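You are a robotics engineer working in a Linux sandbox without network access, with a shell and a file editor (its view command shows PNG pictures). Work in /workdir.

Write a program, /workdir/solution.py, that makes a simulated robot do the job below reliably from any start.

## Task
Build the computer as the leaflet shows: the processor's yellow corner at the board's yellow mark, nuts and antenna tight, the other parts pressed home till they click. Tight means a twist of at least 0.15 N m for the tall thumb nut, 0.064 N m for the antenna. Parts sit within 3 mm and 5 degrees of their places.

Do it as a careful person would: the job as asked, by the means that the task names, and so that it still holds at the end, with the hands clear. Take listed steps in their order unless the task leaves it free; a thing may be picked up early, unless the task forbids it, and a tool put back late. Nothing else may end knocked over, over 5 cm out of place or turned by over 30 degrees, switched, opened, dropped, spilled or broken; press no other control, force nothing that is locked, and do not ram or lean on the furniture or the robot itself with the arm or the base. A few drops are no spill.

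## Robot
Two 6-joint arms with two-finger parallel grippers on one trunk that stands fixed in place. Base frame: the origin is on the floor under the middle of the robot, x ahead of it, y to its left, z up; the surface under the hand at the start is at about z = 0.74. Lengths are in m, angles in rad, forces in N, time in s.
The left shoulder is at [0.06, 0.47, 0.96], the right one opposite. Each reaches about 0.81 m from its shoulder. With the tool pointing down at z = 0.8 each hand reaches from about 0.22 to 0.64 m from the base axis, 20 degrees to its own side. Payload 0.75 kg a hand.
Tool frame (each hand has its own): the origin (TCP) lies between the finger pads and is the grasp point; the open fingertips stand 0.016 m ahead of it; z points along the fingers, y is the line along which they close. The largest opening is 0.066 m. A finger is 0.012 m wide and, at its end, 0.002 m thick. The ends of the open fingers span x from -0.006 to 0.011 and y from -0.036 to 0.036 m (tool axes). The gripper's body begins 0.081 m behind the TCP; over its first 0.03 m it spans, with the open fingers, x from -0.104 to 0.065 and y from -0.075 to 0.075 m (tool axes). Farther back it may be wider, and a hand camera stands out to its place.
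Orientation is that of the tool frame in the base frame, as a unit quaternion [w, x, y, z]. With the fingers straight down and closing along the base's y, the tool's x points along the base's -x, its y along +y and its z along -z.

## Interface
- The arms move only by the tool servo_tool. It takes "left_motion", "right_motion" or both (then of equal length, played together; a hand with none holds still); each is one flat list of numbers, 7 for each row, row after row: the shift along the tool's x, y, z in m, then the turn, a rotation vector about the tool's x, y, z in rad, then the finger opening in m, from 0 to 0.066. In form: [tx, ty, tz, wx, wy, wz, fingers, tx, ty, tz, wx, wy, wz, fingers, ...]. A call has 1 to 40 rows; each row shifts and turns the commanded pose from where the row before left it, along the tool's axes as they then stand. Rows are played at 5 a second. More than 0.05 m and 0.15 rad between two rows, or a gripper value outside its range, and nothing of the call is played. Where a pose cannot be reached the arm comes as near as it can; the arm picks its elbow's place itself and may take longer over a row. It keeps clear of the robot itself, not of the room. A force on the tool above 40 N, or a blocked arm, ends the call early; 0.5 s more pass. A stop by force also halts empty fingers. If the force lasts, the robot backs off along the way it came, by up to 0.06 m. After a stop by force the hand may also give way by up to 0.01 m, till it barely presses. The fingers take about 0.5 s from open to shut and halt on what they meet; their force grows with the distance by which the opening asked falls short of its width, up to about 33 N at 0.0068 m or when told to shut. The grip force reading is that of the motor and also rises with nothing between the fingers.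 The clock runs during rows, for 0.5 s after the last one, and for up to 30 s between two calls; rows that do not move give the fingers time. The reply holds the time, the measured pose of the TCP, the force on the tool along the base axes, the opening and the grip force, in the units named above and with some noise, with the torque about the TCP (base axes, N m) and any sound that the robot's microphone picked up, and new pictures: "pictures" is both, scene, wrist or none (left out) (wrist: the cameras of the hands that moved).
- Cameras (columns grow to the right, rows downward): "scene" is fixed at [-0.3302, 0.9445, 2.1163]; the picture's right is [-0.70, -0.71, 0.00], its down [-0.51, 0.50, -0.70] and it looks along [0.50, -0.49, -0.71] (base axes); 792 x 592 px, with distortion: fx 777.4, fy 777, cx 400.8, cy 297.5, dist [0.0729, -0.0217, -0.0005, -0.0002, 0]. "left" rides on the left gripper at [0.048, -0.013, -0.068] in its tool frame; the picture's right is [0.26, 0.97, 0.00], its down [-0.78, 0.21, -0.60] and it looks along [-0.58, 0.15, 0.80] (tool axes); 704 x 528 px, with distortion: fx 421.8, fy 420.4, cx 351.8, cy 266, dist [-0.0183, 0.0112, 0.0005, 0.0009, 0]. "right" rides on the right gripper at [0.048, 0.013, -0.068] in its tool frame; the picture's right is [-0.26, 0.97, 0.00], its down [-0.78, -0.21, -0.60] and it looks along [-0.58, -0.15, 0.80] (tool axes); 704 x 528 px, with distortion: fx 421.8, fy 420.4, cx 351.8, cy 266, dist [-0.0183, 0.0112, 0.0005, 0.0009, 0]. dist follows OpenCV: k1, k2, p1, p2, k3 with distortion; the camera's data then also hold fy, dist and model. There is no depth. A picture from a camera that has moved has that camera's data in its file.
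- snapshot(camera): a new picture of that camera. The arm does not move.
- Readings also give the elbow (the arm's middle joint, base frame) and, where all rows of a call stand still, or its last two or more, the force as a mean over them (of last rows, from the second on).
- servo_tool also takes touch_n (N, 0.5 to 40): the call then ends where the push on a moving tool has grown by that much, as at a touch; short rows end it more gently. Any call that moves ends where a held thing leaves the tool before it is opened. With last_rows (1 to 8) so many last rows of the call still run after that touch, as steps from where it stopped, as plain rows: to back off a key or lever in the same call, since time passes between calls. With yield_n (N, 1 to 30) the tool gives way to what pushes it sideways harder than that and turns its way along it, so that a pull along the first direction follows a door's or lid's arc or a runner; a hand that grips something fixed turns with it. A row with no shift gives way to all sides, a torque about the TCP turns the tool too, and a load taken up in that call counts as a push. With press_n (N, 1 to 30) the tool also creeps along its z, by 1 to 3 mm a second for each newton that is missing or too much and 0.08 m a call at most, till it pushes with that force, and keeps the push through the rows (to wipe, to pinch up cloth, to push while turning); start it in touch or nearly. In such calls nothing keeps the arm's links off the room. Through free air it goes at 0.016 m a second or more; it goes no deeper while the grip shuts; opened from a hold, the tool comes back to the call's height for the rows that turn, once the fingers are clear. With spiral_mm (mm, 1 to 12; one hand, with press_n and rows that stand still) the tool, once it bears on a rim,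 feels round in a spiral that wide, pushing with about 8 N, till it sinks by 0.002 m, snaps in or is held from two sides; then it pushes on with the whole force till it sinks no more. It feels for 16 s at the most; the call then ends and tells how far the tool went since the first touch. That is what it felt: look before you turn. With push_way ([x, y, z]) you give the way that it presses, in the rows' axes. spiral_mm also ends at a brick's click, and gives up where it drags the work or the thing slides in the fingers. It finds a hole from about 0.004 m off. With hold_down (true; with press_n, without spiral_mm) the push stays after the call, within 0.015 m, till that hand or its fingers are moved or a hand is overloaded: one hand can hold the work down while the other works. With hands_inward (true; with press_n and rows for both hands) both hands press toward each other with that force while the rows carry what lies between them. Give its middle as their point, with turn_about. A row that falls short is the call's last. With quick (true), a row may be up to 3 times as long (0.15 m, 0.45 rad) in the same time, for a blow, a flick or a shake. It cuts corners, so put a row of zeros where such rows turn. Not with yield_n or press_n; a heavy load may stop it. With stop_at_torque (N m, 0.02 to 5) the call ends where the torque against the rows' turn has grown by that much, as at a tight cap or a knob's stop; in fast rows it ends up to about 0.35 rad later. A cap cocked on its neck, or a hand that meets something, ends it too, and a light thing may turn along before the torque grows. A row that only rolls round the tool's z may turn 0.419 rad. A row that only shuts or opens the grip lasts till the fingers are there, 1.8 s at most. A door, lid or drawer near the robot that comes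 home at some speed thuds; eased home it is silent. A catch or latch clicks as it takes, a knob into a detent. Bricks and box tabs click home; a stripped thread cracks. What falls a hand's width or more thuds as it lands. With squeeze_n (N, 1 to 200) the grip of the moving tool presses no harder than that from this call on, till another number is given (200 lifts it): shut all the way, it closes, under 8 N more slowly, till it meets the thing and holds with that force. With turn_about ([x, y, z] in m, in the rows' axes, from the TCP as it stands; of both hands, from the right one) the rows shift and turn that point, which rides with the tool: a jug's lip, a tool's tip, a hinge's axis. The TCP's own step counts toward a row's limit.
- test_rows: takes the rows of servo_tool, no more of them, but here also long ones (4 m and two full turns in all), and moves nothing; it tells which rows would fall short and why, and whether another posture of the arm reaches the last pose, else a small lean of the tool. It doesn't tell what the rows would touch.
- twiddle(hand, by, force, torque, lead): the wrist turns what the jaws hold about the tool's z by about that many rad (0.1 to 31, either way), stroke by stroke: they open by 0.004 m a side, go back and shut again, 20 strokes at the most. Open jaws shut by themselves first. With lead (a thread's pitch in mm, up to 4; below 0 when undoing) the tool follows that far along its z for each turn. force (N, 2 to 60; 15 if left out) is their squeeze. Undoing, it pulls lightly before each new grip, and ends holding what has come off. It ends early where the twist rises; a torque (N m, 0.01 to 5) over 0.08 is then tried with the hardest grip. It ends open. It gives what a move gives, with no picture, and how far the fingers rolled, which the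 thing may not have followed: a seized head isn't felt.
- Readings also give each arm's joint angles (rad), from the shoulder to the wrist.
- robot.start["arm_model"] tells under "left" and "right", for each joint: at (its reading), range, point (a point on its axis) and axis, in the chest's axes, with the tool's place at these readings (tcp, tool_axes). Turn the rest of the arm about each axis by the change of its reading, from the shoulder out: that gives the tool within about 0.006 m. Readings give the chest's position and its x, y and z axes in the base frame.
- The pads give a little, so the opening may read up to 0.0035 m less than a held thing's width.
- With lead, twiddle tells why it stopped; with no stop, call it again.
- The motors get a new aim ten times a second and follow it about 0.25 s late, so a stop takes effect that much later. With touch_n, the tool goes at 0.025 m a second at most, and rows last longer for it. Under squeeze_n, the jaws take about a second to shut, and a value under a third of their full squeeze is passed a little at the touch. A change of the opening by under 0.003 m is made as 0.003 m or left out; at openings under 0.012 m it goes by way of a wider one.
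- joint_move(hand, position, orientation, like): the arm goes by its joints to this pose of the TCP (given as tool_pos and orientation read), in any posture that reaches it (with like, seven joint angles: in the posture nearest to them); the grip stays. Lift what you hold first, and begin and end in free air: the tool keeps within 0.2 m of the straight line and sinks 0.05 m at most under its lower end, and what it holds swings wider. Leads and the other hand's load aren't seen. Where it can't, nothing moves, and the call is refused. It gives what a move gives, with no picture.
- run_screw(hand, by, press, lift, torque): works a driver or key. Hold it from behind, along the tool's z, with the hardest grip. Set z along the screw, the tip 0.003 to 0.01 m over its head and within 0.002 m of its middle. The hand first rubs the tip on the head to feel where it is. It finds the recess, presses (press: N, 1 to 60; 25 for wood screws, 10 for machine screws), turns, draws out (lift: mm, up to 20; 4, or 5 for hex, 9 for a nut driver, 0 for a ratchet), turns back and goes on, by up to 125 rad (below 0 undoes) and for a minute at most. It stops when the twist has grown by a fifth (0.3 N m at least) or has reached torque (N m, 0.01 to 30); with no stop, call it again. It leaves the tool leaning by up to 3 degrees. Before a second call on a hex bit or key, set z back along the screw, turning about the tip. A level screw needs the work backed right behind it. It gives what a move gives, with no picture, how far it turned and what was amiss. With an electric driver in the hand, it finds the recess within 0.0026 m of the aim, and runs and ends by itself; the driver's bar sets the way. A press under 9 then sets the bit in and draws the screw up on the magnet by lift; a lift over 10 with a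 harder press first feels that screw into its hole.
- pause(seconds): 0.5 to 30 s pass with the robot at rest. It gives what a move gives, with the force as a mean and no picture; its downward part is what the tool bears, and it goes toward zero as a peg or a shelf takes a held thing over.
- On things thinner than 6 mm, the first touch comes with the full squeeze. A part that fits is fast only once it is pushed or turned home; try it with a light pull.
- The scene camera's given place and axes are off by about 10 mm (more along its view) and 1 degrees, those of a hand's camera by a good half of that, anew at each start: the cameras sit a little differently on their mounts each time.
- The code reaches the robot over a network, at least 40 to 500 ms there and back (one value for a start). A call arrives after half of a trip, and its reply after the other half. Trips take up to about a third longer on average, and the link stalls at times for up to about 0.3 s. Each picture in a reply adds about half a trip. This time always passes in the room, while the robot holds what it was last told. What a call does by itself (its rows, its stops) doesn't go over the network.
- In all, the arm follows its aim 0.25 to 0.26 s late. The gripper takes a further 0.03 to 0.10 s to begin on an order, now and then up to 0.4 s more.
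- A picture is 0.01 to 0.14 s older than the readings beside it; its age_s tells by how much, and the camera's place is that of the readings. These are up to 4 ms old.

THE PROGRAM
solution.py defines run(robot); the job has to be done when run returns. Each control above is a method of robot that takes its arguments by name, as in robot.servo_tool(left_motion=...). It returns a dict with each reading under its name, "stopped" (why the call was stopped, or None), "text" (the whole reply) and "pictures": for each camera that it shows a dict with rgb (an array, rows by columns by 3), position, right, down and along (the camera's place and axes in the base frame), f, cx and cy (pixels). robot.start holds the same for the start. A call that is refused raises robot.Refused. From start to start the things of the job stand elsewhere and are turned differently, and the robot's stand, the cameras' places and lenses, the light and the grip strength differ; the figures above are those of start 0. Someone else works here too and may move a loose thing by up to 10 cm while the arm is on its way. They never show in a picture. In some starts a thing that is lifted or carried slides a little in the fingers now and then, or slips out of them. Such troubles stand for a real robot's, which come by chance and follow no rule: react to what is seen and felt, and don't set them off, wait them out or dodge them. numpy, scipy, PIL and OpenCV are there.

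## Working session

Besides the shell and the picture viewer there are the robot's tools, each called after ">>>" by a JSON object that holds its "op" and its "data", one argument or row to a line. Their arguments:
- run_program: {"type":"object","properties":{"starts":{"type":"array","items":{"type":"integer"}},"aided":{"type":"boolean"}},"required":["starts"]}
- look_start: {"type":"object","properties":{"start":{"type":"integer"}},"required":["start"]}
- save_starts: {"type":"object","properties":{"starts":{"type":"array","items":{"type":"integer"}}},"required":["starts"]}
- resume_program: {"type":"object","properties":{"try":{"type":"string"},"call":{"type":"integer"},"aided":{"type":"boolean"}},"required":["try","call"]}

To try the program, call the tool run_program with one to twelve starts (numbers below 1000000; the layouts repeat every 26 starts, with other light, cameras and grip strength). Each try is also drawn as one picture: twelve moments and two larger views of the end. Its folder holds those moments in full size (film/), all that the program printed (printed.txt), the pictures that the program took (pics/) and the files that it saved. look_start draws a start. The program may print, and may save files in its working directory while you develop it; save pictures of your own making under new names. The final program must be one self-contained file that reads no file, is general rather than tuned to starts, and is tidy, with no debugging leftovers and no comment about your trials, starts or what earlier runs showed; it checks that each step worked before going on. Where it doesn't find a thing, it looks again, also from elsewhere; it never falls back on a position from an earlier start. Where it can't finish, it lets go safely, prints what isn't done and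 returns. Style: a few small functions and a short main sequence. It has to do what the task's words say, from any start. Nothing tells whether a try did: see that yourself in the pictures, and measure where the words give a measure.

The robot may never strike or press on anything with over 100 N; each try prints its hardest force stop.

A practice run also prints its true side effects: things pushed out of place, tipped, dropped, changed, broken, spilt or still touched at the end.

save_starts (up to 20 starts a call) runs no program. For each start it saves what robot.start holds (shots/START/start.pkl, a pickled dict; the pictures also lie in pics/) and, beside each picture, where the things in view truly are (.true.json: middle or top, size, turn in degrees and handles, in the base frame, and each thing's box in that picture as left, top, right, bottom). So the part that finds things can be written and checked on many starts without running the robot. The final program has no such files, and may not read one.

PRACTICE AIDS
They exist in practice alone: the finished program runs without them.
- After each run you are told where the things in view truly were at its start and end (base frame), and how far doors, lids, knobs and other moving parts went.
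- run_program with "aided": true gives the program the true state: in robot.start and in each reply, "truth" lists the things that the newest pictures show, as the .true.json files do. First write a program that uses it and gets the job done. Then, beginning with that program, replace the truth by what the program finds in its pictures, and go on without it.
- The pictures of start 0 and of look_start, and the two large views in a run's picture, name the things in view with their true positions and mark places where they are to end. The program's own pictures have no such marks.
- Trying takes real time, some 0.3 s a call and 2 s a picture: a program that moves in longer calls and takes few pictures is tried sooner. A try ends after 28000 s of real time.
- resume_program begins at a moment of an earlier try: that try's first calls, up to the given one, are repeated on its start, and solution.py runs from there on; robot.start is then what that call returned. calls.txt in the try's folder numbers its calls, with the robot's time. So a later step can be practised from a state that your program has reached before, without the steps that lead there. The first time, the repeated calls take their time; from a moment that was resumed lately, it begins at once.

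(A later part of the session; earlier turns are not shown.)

```bash
cd /workdir && cat src/j_*
```

```text
# ---------------------------------------------------------------- taking and moving things

TIP, PAD = np.array([3.6, 0, 17.6]) * MM, 7.6 * MM
BENDS = {"graphics card": 0.46, "cooler": 0.1}


def pinch(point, heading, lean):
    """The tool's pose with the lowest corner of its fingertips at a point."""
    return shift(*point) @ shift(z=5 * MM * abs(np.sin(lean))) @ pointing(heading, lean) @ shift(*-TIP)


def up(T, height):
    return shift(z=height) @ T


def hang(part, parent, doubt):
    part.put(parent, inv(parent.pose()) @ part.pose(), doubt)


def grips(thing, at_end=False):
    """The poses of the tool, in a thing's frame, that hold it across its narrow way, with their lean."""
    for heading in np.arange(0, 360, 90 if thing.turns else 30) * DEG:
        along, across, _ = (thing.section @ rot(Z * heading)).T
        if np.ptp(across) < thing.width + MM:
            point = rot(Z * heading) @ ((along.min() + 7 * MM) * at_end, (across.min() + across.max()) / 2, thing.height)
            for lean in np.arange(-35, 66, 5) * DEG:
                on_axis = shift(z=thing.height + PAD) @ pointing(heading, lean) @ shift(z=PAD - TIP[2])
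                yield pinch(point, heading, lean) if thing.turns else on_axis, lean


def seats(part):
    count = part.turns or 12
    return [part.seat @ turn(Z, 2 * np.pi * k / count) for k in range(count)]


def strain(arm, T, lift, bend=0.0):
    """Grows as the arm nears the ends of its joints at a pose or over it; infinite beyond them. `bend` is kept spare in the elbow."""
    q = np.array([arm.angles(T), arm.angles(up(T, lift))])
    spare = np.minimum(q - LIMITS[0] - bend * np.eye(6)[2], LIMITS[1] - q).min(0)
    return np.sum(np.maximum(0, 1 - spare / 0.6) ** 2) + 0.05 * abs(q[0, 5]) if spare.min() > 0 else np.inf


def plan(part):
    """The best grip and seat with which the arm has reach and room at both ends, or None."""
    arm, board, options = part.arm, part.world.board, []
    for grip, lean in grips(part):
        T = part.pose() @ grip
        cost = strain(arm, T, 0.05, BENDS.get(part.name, 0)) + (lean ** 2 + np.arccos(np.clip(-T[2, 2], -1, 1)) ** 2) / 2
        if cost < np.inf and abs(T[2, 1]) < 0.42 and T[2, 2] < -0.3:
            options += [(cost + strain(arm, board.pose() @ seat @ grip, 0.05), grip, seat) for seat in seats(part)]
    room = options and Clearance(arm, [part], min(OPEN, part.width + 0.012))
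    for cost, grip, seat in sorted(options, key=lambda option: option[0]):
        if cost < np.inf and min(room(arm.angles(T @ grip)) for T in (part.pose(), board.pose() @ seat)) > -2 * MM:
            return grip, seat


def reach_for(thing, grip, opening):
    """Brings the open fingers round a thing, to the pose `grip` in its frame, looking on the way."""
    arm, tip = thing.arm, apply(thing.pose() @ grip, TIP)[2]
    rise = apply(thing.pose(), thing.shape.corners)[:, 2].max() - tip
    arm.grip = OPEN
    travel(arm, up(thing.pose() @ grip, thing.root().summit() - tip + 0.03))
    sight(thing)
    arm.grip = min(OPEN, opening)
    arm.glide(up(thing.pose() @ grip, rise + 0.008))
    sight(thing)
    arm.steer(up(thing.pose() @ grip, rise + 0.006), TIP, 1.0 * MM, 3 * MM)
    arm.glide(up(thing.pose() @ grip, 1 * MM), 0.006)
    arm.steer(thing.pose() @ grip, TIP, 0.8 * MM, 0.7 * MM)
    DEBUG_SAY("at grip", show(inv(thing.pose() @ grip) @ arm.pose()))


def shut_on(thing, least, most):
    thing.arm.fingers(0)
    thing.arm.play(rest=2)
    st("shut", thing.arm)
    if not least < thing.arm.gap < most:
        raise Failed("the fingers have missed the " + thing.name)


def pick(part, grip):
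    """Takes a part and lifts it. The processor goes by its lid: the fingertips first settle on the ledge round it."""
    arm, by_lid = part.arm, part is part.world.chip
    reach_for(part, up(grip, 2 * MM * by_lid), part.width + 0.018)
    if by_lid:
        arm.fingers(part.width + 2.5 * MM)
        st("narrow", arm)
        arm.bear(part.pose() @ grip, 1.5, TIP)
        DEBUG_SAY("on ledge", show(inv(part.pose() @ grip) @ arm.pose()))
    shut_on(part, part.width - 4.5 * MM, part.width + 1.2 * MM)
    held = moved(grip, twist_of(inv(part.pose() @ grip) @ arm.pose()) * (1, 0, not by_lid, 0, 1, 0))
    part.put(arm, inv(held), adjoint(held) @ spread(np.array([1.0, 0.5, 1.0]), np.array([1, 1.5, 1])))
    arm.haul(up(arm.pose(), 0.036), 0.013)


def slide(thing, handle, goal, grip, width, skew=0.0):
    """Draws a thing to a goal by a handle; fingers that come `skew` to the handle turn it as they shut."""
    arm, point = thing.arm, apply(grip, TIP)
    reach_for(handle, shift(*point) @ turn(Z, skew) @ shift(*-point) @ grip, width + 0.018 + 0.04 * abs(skew))
    shut_on(handle, EMPTY, width + 6 * MM)
    hold = inv(thing.pose()) @ handle.pose() @ grip
    arm.haul(goal @ hold, 0.02)
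    arm.bear(arm.pose())
    there = arm.pose() @ inv(hold)
    thing.put(thing.world.top, on_table(*there[:2, 3], yaw_of(there)), planar(4, 3))
    arm.fingers(width + 0.014)
    arm.glide(up(arm.pose(), thing.summit() - apply(arm.pose(), TIP)[2] + 0.02))
    sight(thing)
    DEBUG_SAY("slid", thing.name, show(inv(goal) @ thing.pose()), "from home", show(inv(thing.home) @ thing.pose()))
    if norm((goal - thing.pose())[:2, 3]) > 0.02:
        raise Failed("the " + thing.name + " has not come along")


def move(thing, goal):
    """Slides a light thing to a goal, by the best hold on it or on the nearest card in it."""
    arm, options = thing.arm, []
    handle = thing if thing.width < OPEN else thing.family()[-1]
    for (grip, lean), cost in [(grip, 0.3 * at_end) for at_end in (0, 1) for grip in grips(handle, at_end)]:
        point = apply(grip, TIP)
        cost += lean ** 2 + strain(arm, goal @ inv(thing.pose()) @ handle.pose() @ grip, 0.05)
        for skew in np.array([0, 10, -10, 16, -16, 25, -25]) * DEG if cost < np.inf else ():
            T = handle.pose() @ shift(*point) @ turn(Z, skew) @ shift(*-point) @ grip
            options.append((cost + strain(arm, T, 0.05) + 6 * skew ** 2, T, grip, skew))
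    for cost, T, grip, skew in sorted(options, key=lambda option: option[0]):
        if cost < np.inf and Clearance(arm, gap=min(OPEN, handle.width + 0.018 + 0.04 * abs(skew)))(arm.angles(T)) > 1.5 * MM:
            DEBUG_SAY("move", thing.name, cost, show(grip @ turn(Y, np.pi)), skew / DEG, show(inv(thing.home) @ goal))
            return slide(thing, handle, goal, grip, handle.width, skew)
    raise Failed("I cannot get hold of the " + thing.name)


def astray(thing, T):
    """How far a pose is from a thing's home; 1 is as far as it may be left."""
    return norm([norm((T - thing.home)[:2, 3]) / 0.045, wrap(yaw_of(T) - yaw_of(thing.home)) / (26 * DEG)], 8)


def way(thing, goal):
    return [moved(thing.pose(), twist_of(inv(thing.pose()) @ goal) * k / 6) for k in range(1, 7)]


def slides(thing, goal, but=None):
    """Tells whether a thing gets to a goal without meeting others."""
    least = min(0.008, elbow_room(thing, thing.pose(), but) - 0.002)
    return all(elbow_room(thing, T, but) > least for T in way(thing, goal))


def places(thing, xs, ys, angles):
    """Poses round a thing's home, the nearest first."""
    goals = [shift(x, y) @ thing.home @ turn(Z, angle * DEG) for x, y, angle in itertools.product(xs, ys, angles)]
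    return sorted(goals, key=lambda T: astray(thing, T))


def bring_near(part):
    """Slides a part, or its rack, to where the arm can take it; with its last part a rack goes back as far as it can."""
    root = part.root()

    def within_reach(T, spare):
        here, found = root.local, True
        for slack in (-5 * DEG, 5 * DEG):
            root.local = shift(spare) @ T @ turn(Z, slack)
            found = found and plan(part)
        root.local = here
        return found

    last = root in part.world.racks and root is not part.world.holder and root.family()[1:] == [part]
    if root is part.world.board or plan(part) and not (last and astray(root, root.pose()) > 1):
        return
    for spare in (0.035, 0.012) if root is part else [0.012]:
        for goal in places(root, np.arange(0, -0.13, -0.02), (0, 0.03 * part.arm.sign), range(-60, 61, 6)):
            if slides(root, goal) and within_reach(goal, spare):
                return move(root, goal)


def handy(desk, T):
    """Tells whether the hands can point straight down at the seats of a board that lies at T."""
    return all(part.arm.angles(up(T @ part.seat, 0.085) @ pointing(0))[2] > 0.72 for part in desk.parts if part.twist or part.name == "heat sink")


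def draw_board(desk):
    """Pulls the board near by the rib of its long card slot, along the way for which the holder has to yield least."""
    board, holder, options = desk.board, desk.holder, []
    if handy(desk, shift(-0.012) @ board.pose()):
        return
    asides = [holder.pose()] + [T for T in places(holder, (0, -0.015, 0.015), np.arange(0, -0.15, -0.004), (0, 12, -12)) if slides(holder, T)]
    for y, angle in itertools.product((0, 0.01, 0.02, 0.03), (0, -5, -10, -14)):
        for goal in (shift(x, y) @ board.pose() @ turn(Z, angle * DEG) for x in np.arange(0, -0.3, -0.01)):
            if handy(desk, goal):
                break
        path = way(board, goal)
        aside = next((T for T in asides if all(apart(board.shape, B, holder.shape, T) > 0.006 for B in path[::-1])), asides[0])
        cost = max(astray(holder, aside), 0.7) + 2 * y - 0.015 * angle + 3 * max(0, 0.4 - goal[0, 3])
        options.append((cost + 9 * (not slides(board, goal, holder)), goal, aside))
    cost, goal, aside = min(options, key=lambda option: option[0])
    if norm((aside - holder.pose())[:3, 3]) > 0.005:
        move(holder, aside)
        park(desk.right)
    slide(board, board, goal, pinch((-0.09, -0.021, (PCB + 1.5) * MM), -np.pi / 2, 0.5), 0.009)
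```

```bash
cd /workdir && cat src/k_* src/l_*; cat dev/debug.py dev/xa.py dev/xb.py
```

```text
# ---------------------------------------------------------------- putting parts in

PITCH, FRICTION = 1 * MM, 0.06


def over(part, height):
    """The tool's pose with the part that far over its seat."""
    return up(part.world.board.pose() @ part.seat, height) @ inv(part.local)


def offset(part):
    return inv(part.world.board.pose() @ part.seat) @ part.pose()


def inspect(part):
    """Looks at a part and the board with both hands' cameras; gives the part's height over its seat."""
    desk = part.world
    before = offset(part)
    views = desk.views(*[arm for arm in (desk.other(part.arm), part.arm) if arm is part.arm or norm((arm.pose() - part.pose())[:3, 3]) < 0.3])
    if not desk.fit(desk.board, *views):
        raise Lost(desk.board)
    share = desk.fit(part, *views)
    DEBUG_SEEN(part, part.seat, before, share)
    if not share:
        raise Failed("I have lost sight of the " + part.name)
    return offset(part)[2, 3]


def inside(part):
    """Tells whether a part that was set down has gone below the rim of its seat."""
    height, aside = inspect(part), norm(offset(part)[:2, 3])
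    if part.depth > 4 * MM:
        return height < part.depth - 1.5 * MM
    return height < part.depth - 1.2 * MM or part.clicks and aside < 0.8 * MM or part.world.clicked


def enter(part, attempt):
    """Lines the held part up with its seat and lowers it in; where it lands on the rim, feels for the way in."""
    arm, foot = part.arm, part.local[:3, 3]
    arm.glide(over(part, part.depth + 0.004), 0.006)
    for height in (2.5 * MM, 1.5 * MM):
        inspect(part)
        arm.steer(over(part, part.depth + height), foot, 0.35 * MM, 0.8 * MM)
    arm.bear(over(part, max(0, part.depth - 5 * MM)), 3, foot)
    if inside(part):
        return True
    if norm(offset(part)[:2, 3]) > 2 * MM or part is part.world.chip or not attempt and not part.clicks:
        return False
    arm.feel_about(2 + attempt / 3)
    return inside(part)


def press(part):
    """Pushes a part down its seat, and harder and harder till it clicks; tells whether it is home."""
    arm, foot = part.arm, part.local[:3, 3]
    for _ in range(6):
        if offset(part)[2, 3] > 7 * MM:
            arm.bear(over(part, offset(part)[2, 3] - 5 * MM), 4, foot)
            inspect(part)
    for force in (5, 11, 17, 22, 27, 32) if part.clicks else [5]:
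        if not part.world.clicked:
            arm.bear(over(part, 0), force, foot)
            st("press %d" % force, arm)
    return part.world.clicked if part.clicks else inspect(part) < 1.5 * MM


def regrip(part):
    """Opens, winds the wrist back and grips a screwed part again, round its axis."""
    arm, top = part.arm, part.pose() @ shift(z=part.height + TIP[2]) @ pointing(0)

    def centre(within):
        arm.steer(top @ turn(Z, yaw_of(inv(top) @ arm.pose())) @ shift(-MM), TIP * Z, within, 1.6 * within)

    arm.bear(arm.pose())
    arm.fingers(part.width + 0.01)
    centre(2.5 * MM)
    arm.roll(-2.7, rest=1)
    centre(0.6 * MM)
    arm.fingers(0)


def tighten(part):
    """Turns on in small steps; tells whether the wrist felt more than the twist that is needed."""
    arm, felt = part.arm, [0.0, 0.0]
    while len(felt) < 12 and sorted(felt)[-2] < 1.2 * part.twist + FRICTION and arm.gap > part.width - 3 * MM:
        reply = arm.roll(arm.q[5] + arm.lag[5] + 0.45 * part.twist, rest=3, touching=True)
        felt.append(-links(arm.shoulder, arm.q)[0][:3, 2] @ reply[arm.name + "_torque"])
    DEBUG_SAY("twists", np.round(felt, 2), arm.gap)
    return sorted(felt)[-2] > part.twist + FRICTION


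def screw(part):
    """Runs a part down its thread, stroke by stroke and slowly toward the end, until the wrist feels the twist that it needs."""
    arm, height, stalled, limit = part.arm, offset(part)[2, 3], False, max(0.7 * part.twist, 0.07)
    park(arm.world.other(arm))
    for _ in range(20):
        part.put(arm.world.board, up(part.seat, height), spread(0.5, 0.5))
        regrip(part)
        start, reply = arm.q[5], arm.roll(2.7, 0.145 if stalled or height < 2 * MM else 0.4, stop_at_torque=limit, rest=1)
        height = max(0.0, height - (arm.q[5] - start) / (2 * np.pi) * PITCH)
        DEBUG_SAY("stroke", arm.q[5] - start, height, arm.gap, true_of(arm.world, part)[:1])
        tight = reply["stopped"] and stalled and arm.q[5] - start < 2 and (limit > part.twist or tighten(part))
        if arm.gap < part.width - 4 * MM:
            raise Failed("the fingers have slipped off the " + part.name)
        if tight:
            return part.put(arm.world.board, part.seat, spread(0.5, 0.5))
        stalled = bool(reply["stopped"])
    raise Failed("the " + part.name + " does not get tight")


def let_go(part, onto):
    arm = part.arm
    arm.bear(arm.pose())
    hang(part, onto, spread(0.7, 1))
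    arm.fingers(min(OPEN, part.width + 0.012))
    arm.glide(up(arm.pose(), part.summit() - apply(arm.pose(), TIP)[2] + 0.02))


def mount(part):
    """Carries the held part to its seat and, with the other hand's camera watching, puts it in."""
    arm, desk = part.arm, part.world
    travel(arm, over(part, part.depth + 0.025))
    watch(desk.other(arm), part, up(desk.board.pose() @ part.seat, part.depth), 3 * part.mounts)
    part.mounts += 1
    inspect(part)
    desk.clicked = False
    if not any(enter(part, attempt) and (part.twist or press(part)) for attempt in range(5)):
        raise Failed("the " + part.name + " does not go in")


def release(part):
    """Lets go of a part and looks whether it stays in its seat; a screwed one has been felt to."""
    part.done = bool(part.twist)
    let_go(part, part.world.board)
    if not part.done and (inspect(part) > 2.6 * MM or norm(offset(part)[:2, 3]) > 3 * MM or offset(part)[2, 2] < np.cos(7 * DEG)):
        raise Failed("the " + part.name + " does not sit right")
    part.done = True


# ---------------------------------------------------------------- the job

def fetch(part):
    """Takes a part up; one that is already on its thread is only reached for."""
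    park(part.world.other(part.arm))
    bring_near(part)
    found = plan(part)
    if not found:
        raise Failed("I cannot reach the " + part.name)
    grip, part.seat = found
    DEBUG_SAY("plan", show(grip @ turn(Y, np.pi)), yaw_of(part.seat) / DEG, *[part.arm.angles(T @ grip).round(2) for T in (part.pose(), part.world.board.pose() @ part.seat)])
    if part.twist and part.parent is part.world.board:
        return reach_for(part, grip, part.width + 0.018)
    part.origin = part.parent, part.local
    pick(part, grip)
    DEBUG_KEEP(part.world, "picked", part)


def install(part):
    if not part.done:
        if part.parent is not part.arm:
            fetch(part)
        if part.parent is part.arm:
            mount(part)
        if part.twist:
            screw(part)
        release(part)
    DEBUG_KEEP(part.world, "placed", part)


def withdraw(arm):
    """Stops pushing, opens an empty hand and lifts the hand a little."""
    arm.bear(arm.pose())
    if len(arm.family()) == 1 and arm.gap > EMPTY:
        arm.fingers(min(OPEN, arm.gap + 0.014))
    arm.play(arm.rows_to([raised(arm, arm.q, min(arm.pose()[2, 3] + 0.05, 1.0))], 0.008))


def persist(desk, step, *arguments):
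    """Does a step; after a mishap, gets the hands clear, looks again and starts the step anew."""
    mishap = None
    for _ in range(6):
        try:
            for arm in desk.arms if mishap else ():
                withdraw(arm)
            if isinstance(mishap, Lost):
                find_again(mishap.thing)
            return step(*arguments)
        except Failed as error:
            DEBUG_TELL("mishap", error)
            DEBUG_KEEP(desk, "mishap")
            mishap = error
    raise mishap


def hands_off(desk):
    """Sets a part that is still held down where it came from, and takes the hands out of the way."""
    for arm in desk.arms:
        withdraw(arm)
    for part in desk.held():
        parent, local = part.origin
        place = parent.pose() @ local @ inv(part.local)
        travel(part.arm, up(place, 0.04))
        part.arm.steer(up(place, 0.02), part.local[:3, 3])
        part.arm.bear(place, 2, part.local[:3, 3])
        let_go(part, parent)
    for arm in desk.arms:
        park(arm)


def build(desk):
    for part in desk.parts:
        DEBUG_SAY("=====", part.name)
        persist(desk, install, part)


def run(robot):
    desk = Desk(robot)
    try:
        for arm in desk.arms:
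            persist(desk, calibrate, arm)
        persist(desk, survey, desk)
        DEBUG_KEEP(desk, "surveyed")
        persist(desk, draw_board, desk)
        DEBUG_KEEP(desk, "drawn")
        build(desk)
    except (Failed, Hopeless) as error:
        tell("Stopped:", error)
    try:
        persist(desk, hands_off, desk)
    except (Failed, Hopeless) as error:
        tell("The hands are not clear:", error)
    left = [part.name for part in desk.parts if not part.done]
    tell("Not done: " + ", ".join(left) if left else "The computer is built.")
import pickle, time, traceback
np.set_printoptions(precision=3, suppress=True, linewidth=200)
def F(x): return x
import builtins
def print(*a):
    with open('say.txt','a') as f: builtins.print(*a,file=f)
def tell(*a): print(*a);builtins.print(*a)
class DBG: calls=0; log=[]; fits=[]; steer=False; fit=True; t0=time.process_time(); shots=0; clock=0; say=True; truth={}
def DEBUG_SAY(*a):
    if DBG.say: print('   .',*[round(float(x),4) if isinstance(x,(float,np.floating)) else x for x in a])
def DEBUG_STEER(arm,e):
    if DBG.steer: print('   steer',(e[:3]*1e3).round(1),(e[3:]/DEG).round(1),((arm.q-getattr(arm,'q0',arm.q))*1e3).round(),(arm.lag*1e3).round());arm.q0=arm.q
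def DEBUG_CALL(desk,name,args,reply):
    DBG.calls+=1;DBG.clock=reply.get('clock');DBG.shots+=len(reply.get('pictures') or {})
    known=('clock','left_','right_','left joints','right joints','chest')
    extra=[l for l in reply['text'].split('\n') if l and not l.startswith(known)]
    DBG.truth.update({(x['name'],tuple(x['centre'])):(DBG.calls,x) for x in things(reply)});extra=[l for l in extra if not l.startswith(('truth','stops so far')) and l!='heard: fake click' and l!=reply['stopped']]
    if extra or reply['stopped']: print('  !',DBG.calls,name,{k:v for k,v in args.items() if 'motion' not in k},reply['stopped'],extra)
    DBG.log.append(dict(n=DBG.calls,name=name,args=args,r={k:v for k,v in reply.items() if k!='pictures'},q=[a.q for a in desk.arms],lag=[a.lag for a in desk.arms],err=[a.errors for a in desk.arms]))
def DEBUG(view,scene,body,share,count,u):
    if not hasattr(view,'n'): view.n=DBG.calls
    if DBG.fit: print('   .','fit',view.n,view.camera.name,body.name,round(share,2),count,'u',round(norm(u),1),(twist_of(inv(body.pose())@scene[0][1])/np.repeat([MM,DEG],3)).round(1))
    DBG.fits.append(dict(n=view.n,cam=view.camera.name,name=body.name,T=view.T,B=scene[0][1],share=share,count=count))
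    if getattr(DBG,'draw',True):
        im=np.clip(view.rgb[...,::-1],0,255).astype(np.uint8).copy();e=Edges(view,scene,5,1500)
        if e.count:
            px,_=e.flow(view,inv(view.T)@scene[0][1]);d,g=e.match(view,px,2.5)
            for p,dd,gg in zip(px,d,g): cv2.circle(im,tuple(int(v) for v in np.round(p*16)),12,(0,255,255) if gg>.4 and abs(dd)<.8 else (255,0,255) if gg>.4 else (0,0,255),-1,cv2.LINE_AA,4)
        cv2.putText(im,f'{view.n} {view.camera.name} {body.name} {share:.2f} {count}',(4,520),0,.6,(0,255,0),2)
        cv2.imwrite(f'f{view.n:04d}_{len(DBG.fits):03d}_{body.name.replace(" ","_")}.jpg',im,[1,88])
def dump(): pickle.dump(dict(log=DBG.log,fits=DBG.fits),open('log.pkl','wb'));tell('calls',DBG.calls,'pictures',DBG.shots,'clock',DBG.clock,'cpu',round(time.process_time()-DBG.t0))
def keep(desk,tag=''):
    B=desk.bodies;plain=lambda v:v is None or isinstance(v,(int,float,bool,np.ndarray,np.floating))
    skip=('section','depth','height','width','turns','sign','lie','twist','clicks')
    st=dict(start=DBG.start,calls=DBG.calls,cov=desk.cov,gains={B.index(k):v for k,v in desk.gains.items()},
      bodies=[(b.parent and B.index(b.parent),{k:v for k,v in vars(b).items() if plain(v) and k not in skip and k not in('parent','shape')}) for b in B])
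    for b,(p,d) in zip(B,st['bodies']):
        if getattr(b,'origin',None): d['origin']=(B.index(b.origin[0]),b.origin[1])
    pickle.dump(st,open(f'k{DBG.calls}.pkl','wb'));print('== kept',DBG.calls,tag,'t',DBG.clock)
def restore(robot):
    import base64,zlib,types
    now=np.abs([np.array(robot.start[a+'_joint angles'])[[0,1,3,4,5,6]] for a in ('left','right')])
    st=min([pickle.loads(zlib.decompress(base64.b85decode(x))) for x in STATE],key=lambda st:norm(now-np.abs([d['q'] for p,d in st['bodies'] if 'q' in d])))
    DBG.start=st['start'];DBG.calls=st['calls']+(st['calls']==62)
    desk=Desk(types.SimpleNamespace(start=st['start']));desk.robot=robot;B=desk.bodies;desk.cov=np.pad(st['cov'],(0,len(desk.cov)-len(st['cov'])));desk.gains={B[k]:v for k,v in st['gains'].items()}
    for b,(p,d) in zip(B,st['bodies']): b.parent=None if p is None else B[p];vars(b).update(d)
    for b in desk.parts:
        if b.origin is not None: b.origin=(B[b.origin[0]],b.origin[1]) if isinstance(b.origin,tuple) else (desk.top,b.origin)
    for a in desk.arms: a.shape=Shape(hand(a.gap));desk.lenses[a.camera]=View({**st['start']['pictures'][a.name],'rgb':np.zeros((528,704,3))},np.eye(4))
    return desk
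def begin(robot):
    DBG.start={**{k:v for k,v in robot.start.items() if k!='truth'},'pictures':{c:{k:v for k,v in p.items() if k!='rgb'} for c,p in robot.start['pictures'].items()}}
def show(T): return (twist_of(T)/np.repeat([MM,DEG],3)).round(1)
def st(tag,arm): print(tag,'#',DBG.calls,'p',(arm.pose()[:3,3]*1e3).round(1),'lag',(arm.lag*1e3).round(),'F',arm.force,'gap',round(arm.gap*1e3,1))
def DEBUG_SNAP(r): DBG.calls+=1;return r
def things(r):
    t=r.get('truth') or [];return t['things'] if isinstance(t,dict) else t
def true_of(desk,part):
    c=apply(part.pose(),(part.shape.low+part.shape.high)/2);g=[x for n,x in DBG.truth.values() if part.name.split()[-1] in x['name'] and n>=DBG.calls-1]
    if not g: return '',''
    x=min(g,key=lambda x:norm(c-x['centre']));return 'true z %.0f'%(x['foot_top_z'][0]*1e3-740),((c-x['centre'])*1e3).round(1),x['tilt']
def DEBUG_SEEN(part,seat,before,shares): print('  >',DBG.calls,show(before),show(offset(part)),np.round(shares,2),'F',part.arm.force,*true_of(part.world,part))
def DEBUG_KEEP(desk,tag,part=None):
    if part and tag=='placed' and getattr(part,'told',0): return
    if part and tag=='placed': part.told=1
    keep(desk,tag+' '+(part.name if part else ''))
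def census(desk,truth):
    out=[]
    for p in desk.parts:
        if not p.known(): out.append(p.name[:4]+':?');continue
        c=apply(p.pose(),(p.shape.low+p.shape.high)/2);x=min([x for x in truth if p.name in x['name']] or truth,key=lambda x:norm(c-x['centre']))
        out.append('%.0f/%.0f'%(norm((c-x['centre'])[:2])*1e3,wrap(yaw_of(p.pose())-(x['yaw']+90)*DEG,2*np.pi/(p.turns or 360))/DEG))
    return ' '.join(out)
def DEBUG_TELL(*a): tell(DBG.calls,*a)
def build(desk):
    for part in desk.parts:
        DEBUG_SAY("=====", part.name)
        try: persist(desk, install, part)
        except (Failed, Hopeless) as e:
            tell('SKIP',part.name,e)
            if part in desk.parts[:2]: raise
            persist(desk,hands_off,desk)
def run(robot):
    desk=restore(robot)
    build(desk)
    for arm in desk.arms: park(arm)
```

```bash
cd /workdir && cat dev/say.sh; ls runs | tail -14; bash dev/say.sh 043 78 60 200 200 | head -120
```

```text
# say.sh RUN START FROM TO [width] : the log between two calls
d=$(ls -d /workdir/runs/$(printf %03d $((10#$1)))_start${2}* | head -1)
awk -v a=${3:-0} -v b=${4:-99999} '{ if ($2=="fit") n=$3; else if ($1==">"||$1=="!") n=$2; else if ($2=="#") n=$3; else if ($3=="#") n=$4; else if ($2=="kept") n=$3; if (n+0>=a && n+0<=b) print }' $d/say.txt | cut -c1-${5:-170}
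041_start75
042_start75
043_start78
043_start80
043_start82
043_start84
043_start86
043_start88
043_start89
043_start91
043_start92
043_start94
043_start96
043_start99
haul # 60 p [460.8  88.2 780.1] lag [-29. -34.  11. -21.   9.  17.] F [11.7  2.9 -7.4] gap 8.7
haul # 61 p [444.9  86.9 779.8] lag [-36. -37.  18. -17.   6.  13.] F [21.  -6.1 -7.5] gap 8.7
haul # 62 p [422.9  84.8 780.1] lag [-34. -37.  15. -15.  10.  15.] F [20.4 -4.1 -8.5] gap 8.7
haul # 63 p [404.7  84.2 780.2] lag [-33. -38.  16. -13.  13.  19.] F [20.4 -4.4 -8.9] gap 8.7
haul # 64 p [386.3  84.8 781. ] lag [-33. -37.  18. -16.  12.  24.] F [19.2 -5.1 -8.5] gap 8.7
haul # 65 p [366.9  84.6 781. ] lag [-34. -36.  18. -14.  10.  22.] F [17.1 -5.3 -9.8] gap 8.7
   . fit 69 left board 0.89 900 u 1.5 [ 0.2 -2.7  0.7 -0.   0.   0.3]
   . slid board [-0.8 -2.3  0.  -0.   0.   0.3] from home [-168.2   -0.8   -0.6   -0.     0.     2.1]
== kept 69 drawn  t 139.9
   . ===== processor
   . plan [ -5.7   0.   22.4   0.  -30.    0. ] 0.0 [-0.38  1.02  0.95  0.38  0.78 -0.91] [-0.9   0.71  1.55  0.63  0.65 -1.42]
   . left travel [0.677 0.285 0.808] spare 0.007 2
   . fit 71 left processor stand 0.62 534 u 2.8 [ 0.4  1.6 -2.5  0.1  0.2 -0.3]
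   . fit 71 left processor stand 0.62 535 u 2.5 [ 0.5  1.6 -2.6  0.1  0.2 -0.3]
   . fit 71 left processor 0.59 440 u 1.0 [-0.2  0.  -0.1 -0.7  0.3  0.1]
   . fit 73 left processor stand 0.58 614 u 0.6 [ 0.1 -0.2  0.1 -0.   0.   0. ]
   . fit 73 left processor stand 0.58 614 u 0.4 [ 0.1 -0.2  0.1 -0.   0.   0.1]
   . fit 73 left processor 0.6 415 u 1.6 [ 0.2  0.   0.3  0.1 -1.2  0.1]
   . at grip [ 0.9  0.3  0.8  0.2  0.  -0. ]
narrow # 82 p [675.7 285.5 778.9] lag [ -0. -25.  -2.  -1.  -5.   2.] F [-1.4  1.2 -3. ] gap 36.0
   . on ledge [ 0.9  1.2 -0.3 -0.3  0.1 -0.2]
shut # 85 p [676.1 285.5 777.8] lag [-0. 10. -0. -2. -6. -1.] F [-15.9   7.2   5. ] gap 32.8
haul # 86 p [673.4 286.1 780.7] lag [  1. -41.   2.  -2.  -4.   6.] F [13.8 -5.3 -7.3] gap 32.8
haul # 87 p [674.5 284.9 787. ] lag [  4. -46.   7.   3. -12.  -0.] F [10.  -3.8 -6.5] gap 32.8
haul # 88 p [678.  284.9 805. ] lag [  4. -41.   3.  -3.   0.   7.] F [15.4 -6.2 -6.7] gap 32.8
haul # 89 p [675.4 287.3 812.5] lag [  4. -43.   1. -10.  -8.  11.] F [-1.7  1.5 -7.5] gap 32.8
== kept 89 picked processor t 171.6
   . left travel [0.45  0.099 0.812] spare 0.0069 2
   . watch 5
   . right travel [ 0.447 -0.069  0.896] spare 0.007 1
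   . fit 92 right board 0.87 900 u 1.4 [ 1.7 -0.7  0.  -0.1 -0.2 -0.1]
   . fit 92 left board 0.96 900 u 3.1 [ 0.7 -0.6  1.4 -0.2  0.  -0.1]
   . fit 92 right processor 0.7 134 u 1.0 [ 0.4 -0.1 -0.9  0.3 -0.4 -0. ]
   . fit 92 left processor 0.58 343 u 2.6 [ 0.3  0.3  0.5 -0.1 -0.3  0.2]
   . fit 92 right processor 0.7 135 u 0.3 [ 0.4  0.  -1.1  0.3 -0.7 -0.1]
   . fit 92 left processor 0.55 336 u 2.7 [ 0.2  0.1  0.7 -0.1  0.1  0.3]
  > 92 [ 1.2  1.4 30.   0.4 -0.5  0.2] [ 0.7  2.1 27.8  0.8 -1.1  0.4] 0.7 F [0.1 0.8 2.6] true z 51 [ 2.   6.8 -0.9] 1
   . fit 94 right board 0.88 900 u 0.9 [ 0.1  0.1  0.1 -0.  -0.  -0. ]
   . fit 94 left board 0.84 900 u 2.3 [-0.3 -0.4  0.1 -0.   0.1 -0. ]
   . fit 94 right processor 0.55 128 u 0.7 [ 0.2 -0.  -0.2  0.1 -0.  -0.1]
   . fit 94 left processor 0.61 366 u 1.3 [ 0.2  0.1  0.1 -0.2 -0.4 -0.1]
   . fit 94 right processor 0.61 121 u 0.9 [ 0.5  0.  -1.   0.3 -5.3 -0. ]
   . fit 94 left processor 0.56 364 u 4.1 [-0.  -0.1  0.9  0.3  4.8  0.7]
  > 94 [-1.6  0.6  3.6  0.3  0.3 -0.2] [-1.2  0.7  3.4  0.1 -0.1 -0.2] 0.61 F [-6.   6.1  4.8] true z 26 [ 2.1  6.3 -1.4] 1
   . fit 99 right board 0.88 900 u 1.3 [ 0.3  0.1  0.1 -0.   0.  -0.1]
   . fit 99 left board 0.85 900 u 2.6 [-0.4  0.2  0.1  0.   0.1  0. ]
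   . fit 99 right processor 0.68 125 u 0.8 [-0.3 -0.1 -0.1  0.1  0.1 -0.1]
   . fit 99 left processor 0.65 359 u 1.4 [ 0.  -0.1  0.3 -0.1 -0.1  0.2]
  > 99 [-0.3  0.4  5.9  0.6  0.1  0.2] [-0.7 -0.4  6.2  0.4  0.2  0.3] 0.68 F [ 5.6 -7.2 -6.2] true z 28 [ 1.7  6.2 -0.5] 2
   . fit 103 right board 0.87 900 u 0.8 [ 0.2  0.1  0.1 -0.  -0.   0. ]
   . fit 103 left board 0.85 900 u 1.3 [-0.2 -0.3 -0.1 -0.   0.  -0.1]
   . fit 103 right processor 0.67 109 u 0.5 [-0.2 -0.1 -0.   0.  -0.1 -0.1]
   . fit 103 left processor 0.8 318 u 2.1 [ 0.1  0.2  0.2  0.1 -0.9 -0.2]
  > 103 [-0.8  0.4 -0.  -0.2  0.3  0.6] [-0.8  0.6  0.  -0.1 -0.6  0.3] 0.8 F [-5.3  7.7  5.3] true z 23 [ 1.7  7.3 -0.7] 0
press 5 # 104 p [449.7  99.  784.5] lag [  0.  19.  -2. -12.   2.   3.] F [-5.7  7.2  6.6] gap 32.8
   . fit 105 right board 0.88 900 u 0.7 [ 0.2  0.1  0.1 -0.  -0.  -0. ]
   . fit 105 left board 0.83 900 u 1.1 [-0.2 -0.1 -0.1 -0.   0.   0. ]
   . fit 105 right processor 0.87 109 u 0.9 [ 0.1 -0.1 -0.3  0.1 -0.2 -0. ]
   . fit 105 left processor 0.76 267 u 2.5 [ 0.2  0.1  0.4 -0.  -0.9  0. ]
  > 105 [-0.9  0.6 -0.3 -0.   0.1  0.2] [-0.7  0.6 -0.2 -0.1 -1.   0.2] 0.87 F [-4.7  6.6  7.9] true z 23 [ 1.8  7.3 -0.9] 0
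   . fit 109 right board 0.86 900 u 1.1 [-0.1  0.2 -0.  -0.  -0.   0.1]
   . fit 109 left board 0.9 900 u 1.8 [ 0.   0.4  0.3  0.  -0.  -0. ]
   . fit 109 right processor 0.8 153 u 1.1 [-0.6 -0.2 -0.2  0.6  0.5 -0.1]
   . fit 109 left processor 0.56 338 u 2.2 [ 0.2  0.1  0.5  0.6 -0.5 -0.1]
  > 109 [-0.1  0.9 -0.3 -0.1 -1.   0.6] [-0.6  0.7 -0.1  1.2 -0.9  0.4] 0.8 F [ 6.5 -9.1 -5.2] true z 23 [ 1.7  6.5 -0.8] 0
== kept 109 placed processor t 212.7
   . ===== cooler
   . right travel [ 0.3  -0.46  1.02] spare 0.007 1
   . plan [ -8.6   0.   33.    0.  -40.    0. ] 0.0 [-0.18  1.11  0.84  0.41  0.56 -0.72] [-0.95  0.66  1.65  0.96  0.64 -1.74]
   . left travel [0.748 0.389 0.813] spare 0.007 2
   . fit 113 left cooler 0.07 542 u 0.5 [-0.1 -0.3  0.  -0.  -0.  -0.2]
   . fit 113 left cooler 0.31 741 u 5.6 [51.9  6.4 -1.3  0.   0.1  0.2]
113 mishap I have lost the cooler
== kept 113 mishap  t 223.4
   . left travel [0.64  0.434 0.991] spare 0.007 1
   . fit 121 left board 0.0 0 u 0.0 [0. 0. 0. 0. 0. 0.]
   . fit 121 left processor stand 0.65 39 u 1.0 [ 0.2  1.2 -0.7  0.1  0.   0.1]
   . fit 121 left memory rack 0.48 73 u 0.2 [ 0.   0.2 -0.   0.  -0.  -0. ]
   . fit 121 left drive rack 0.0 0 u 0.0 [0. 0. 0. 0. 0. 0.]
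   . fit 121 left holder 0.0 0 u 0.0 [0. 0. 0. 0. 0. 0.]
   . fit 121 left card rack 0.0 0 u 0.0 [0. 0. 0. 0. 0. 0.]
   . fit 121 left thumb nut 0.0 0 u 0.0 [0. 0. 0. 0. 0. 0.]
   . fit 121 left thumb nut 0.0 0 u 0.0 [0. 0. 0. 0. 0. 0.]
   . fit 121 left fan 0.82 142 u 0.6 [-0.2 -0.5 -0.1 -0.   0.  -0.3]
   . fit 121 left heat sink 0.0 0 u 0.0 [0. 0. 0. 0. 0. 0.]
   . fit 121 left cooler 0.13 460 u 2.4 [  0.8  -3.7   0.8   2.3  -1.5 -10.3]
   . recognise cooler True table 0.1325 0.62 [0.756 0.391] 13
   . fit 121 left cooler 0.0 0 u 0.0 [0. 0. 0. 0. 0. 0.]
   . recognise cooler True board 0.0 0.62 [0. 0.] 0
   . fit 121 left cooler 0.17 382 u 1.5 [-11.5  -2.7   0.1  -0.    0.    3.3]
   . recognise cooler True table 0.1734 0.7825 [0.824 0.412] 135
   . fit 121 left cooler 0.2 411 u 0.9 [ 6.5 -1.2 -0.  -0.  -0.   2.2]
   . recognise cooler True table 0.1997 0.7611 [0.824 0.412] 75
   . fit 121 left cooler 0.53 409 u 1.8 [-1.7  7.2  0.1  0.  -0.  12.8]
   . recognise cooler True table 0.5259 0.7473 [0.824 0.404] 0
   . fit 121 left cooler 0.22 392 u 2.5 [-13.6 -14.6   0.2  -0.    0.    4.4]
   . recognise cooler True table 0.2231 0.6701 [0.792 0.412] 150
   . left travel [0.585 0.453 1.004] spare 0.007 1
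   . fit 123 left board 0.0 0 u 0.0 [0. 0. 0. 0. 0. 0.]
   . fit 123 left processor stand 0.91 96 u 3.3 [-3.4  0.7 -2.4  0.1  0.3 -0.1]
   . fit 123 left memory rack 0.0 0 u 0.0 [0. 0. 0. 0. 0. 0.]
   . fit 123 left drive rack 0.0 0 u 0.0 [0. 0. 0. 0. 0. 0.]
   . fit 123 left holder 0.0 0 u 0.0 [0. 0. 0. 0. 0. 0.]
   . fit 123 left card rack 0.0 0 u 0.0 [0. 0. 0. 0. 0. 0.]
   . fit 123 left thumb nut 0.0 0 u 0.0 [0. 0. 0. 0. 0. 0.]
   . fit 123 left thumb nut 0.8 77 u 1.4 [ 1.2  0.5  0.4  0.  -0.1 -0.7]
   . fit 123 left fan 0.65 130 u 0.8 [ 0.5  0.1 -0.2  0.   0.   0. ]
   . fit 123 left heat sink 0.0 0 u 0.0 [0. 0. 0. 0. 0. 0.]
   . fit 123 left cooler 0.09 360 u 1.2 [-0.3 -3.   0.7  2.3 -2.8  0.2]
   . recognise cooler True table 0.0894 0.62 [0.756 0.391] 13
   . fit 123 left cooler 0.0 0 u 0.0 [0. 0. 0. 0. 0. 0.]
   . recognise cooler True board 0.0 0.62 [0. 0.] 0
   . fit 123 left cooler 0.64 306 u 0.4 [ 0.   0.7  0.1  0.  -0.  -2.4]
   . recognise cooler True table 0.6371 0.7693 [0.824 0.412] 15
   . fit 123 left cooler 0.18 293 u 1.2 [ 9.8 -2.3 -0.   0.  -0.   1.2]
   . recognise cooler True table 0.1796 0.7668 [0.824 0.412] 135
   . fit 123 left cooler 0.32 207 u 3.7 [ 1.4 30.  -0.2  0.   0.  -1.8]
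   . recognise cooler True table 0.3226 0.7185 [0.856 0.412] 105
   . fit 123 left cooler 0.31 215 u 2.7 [-4.8 -4.3  0.  -0.   0.  20.6]
   . recognise cooler True table 0.3142 0.7055 [0.824 0.412] 75
```

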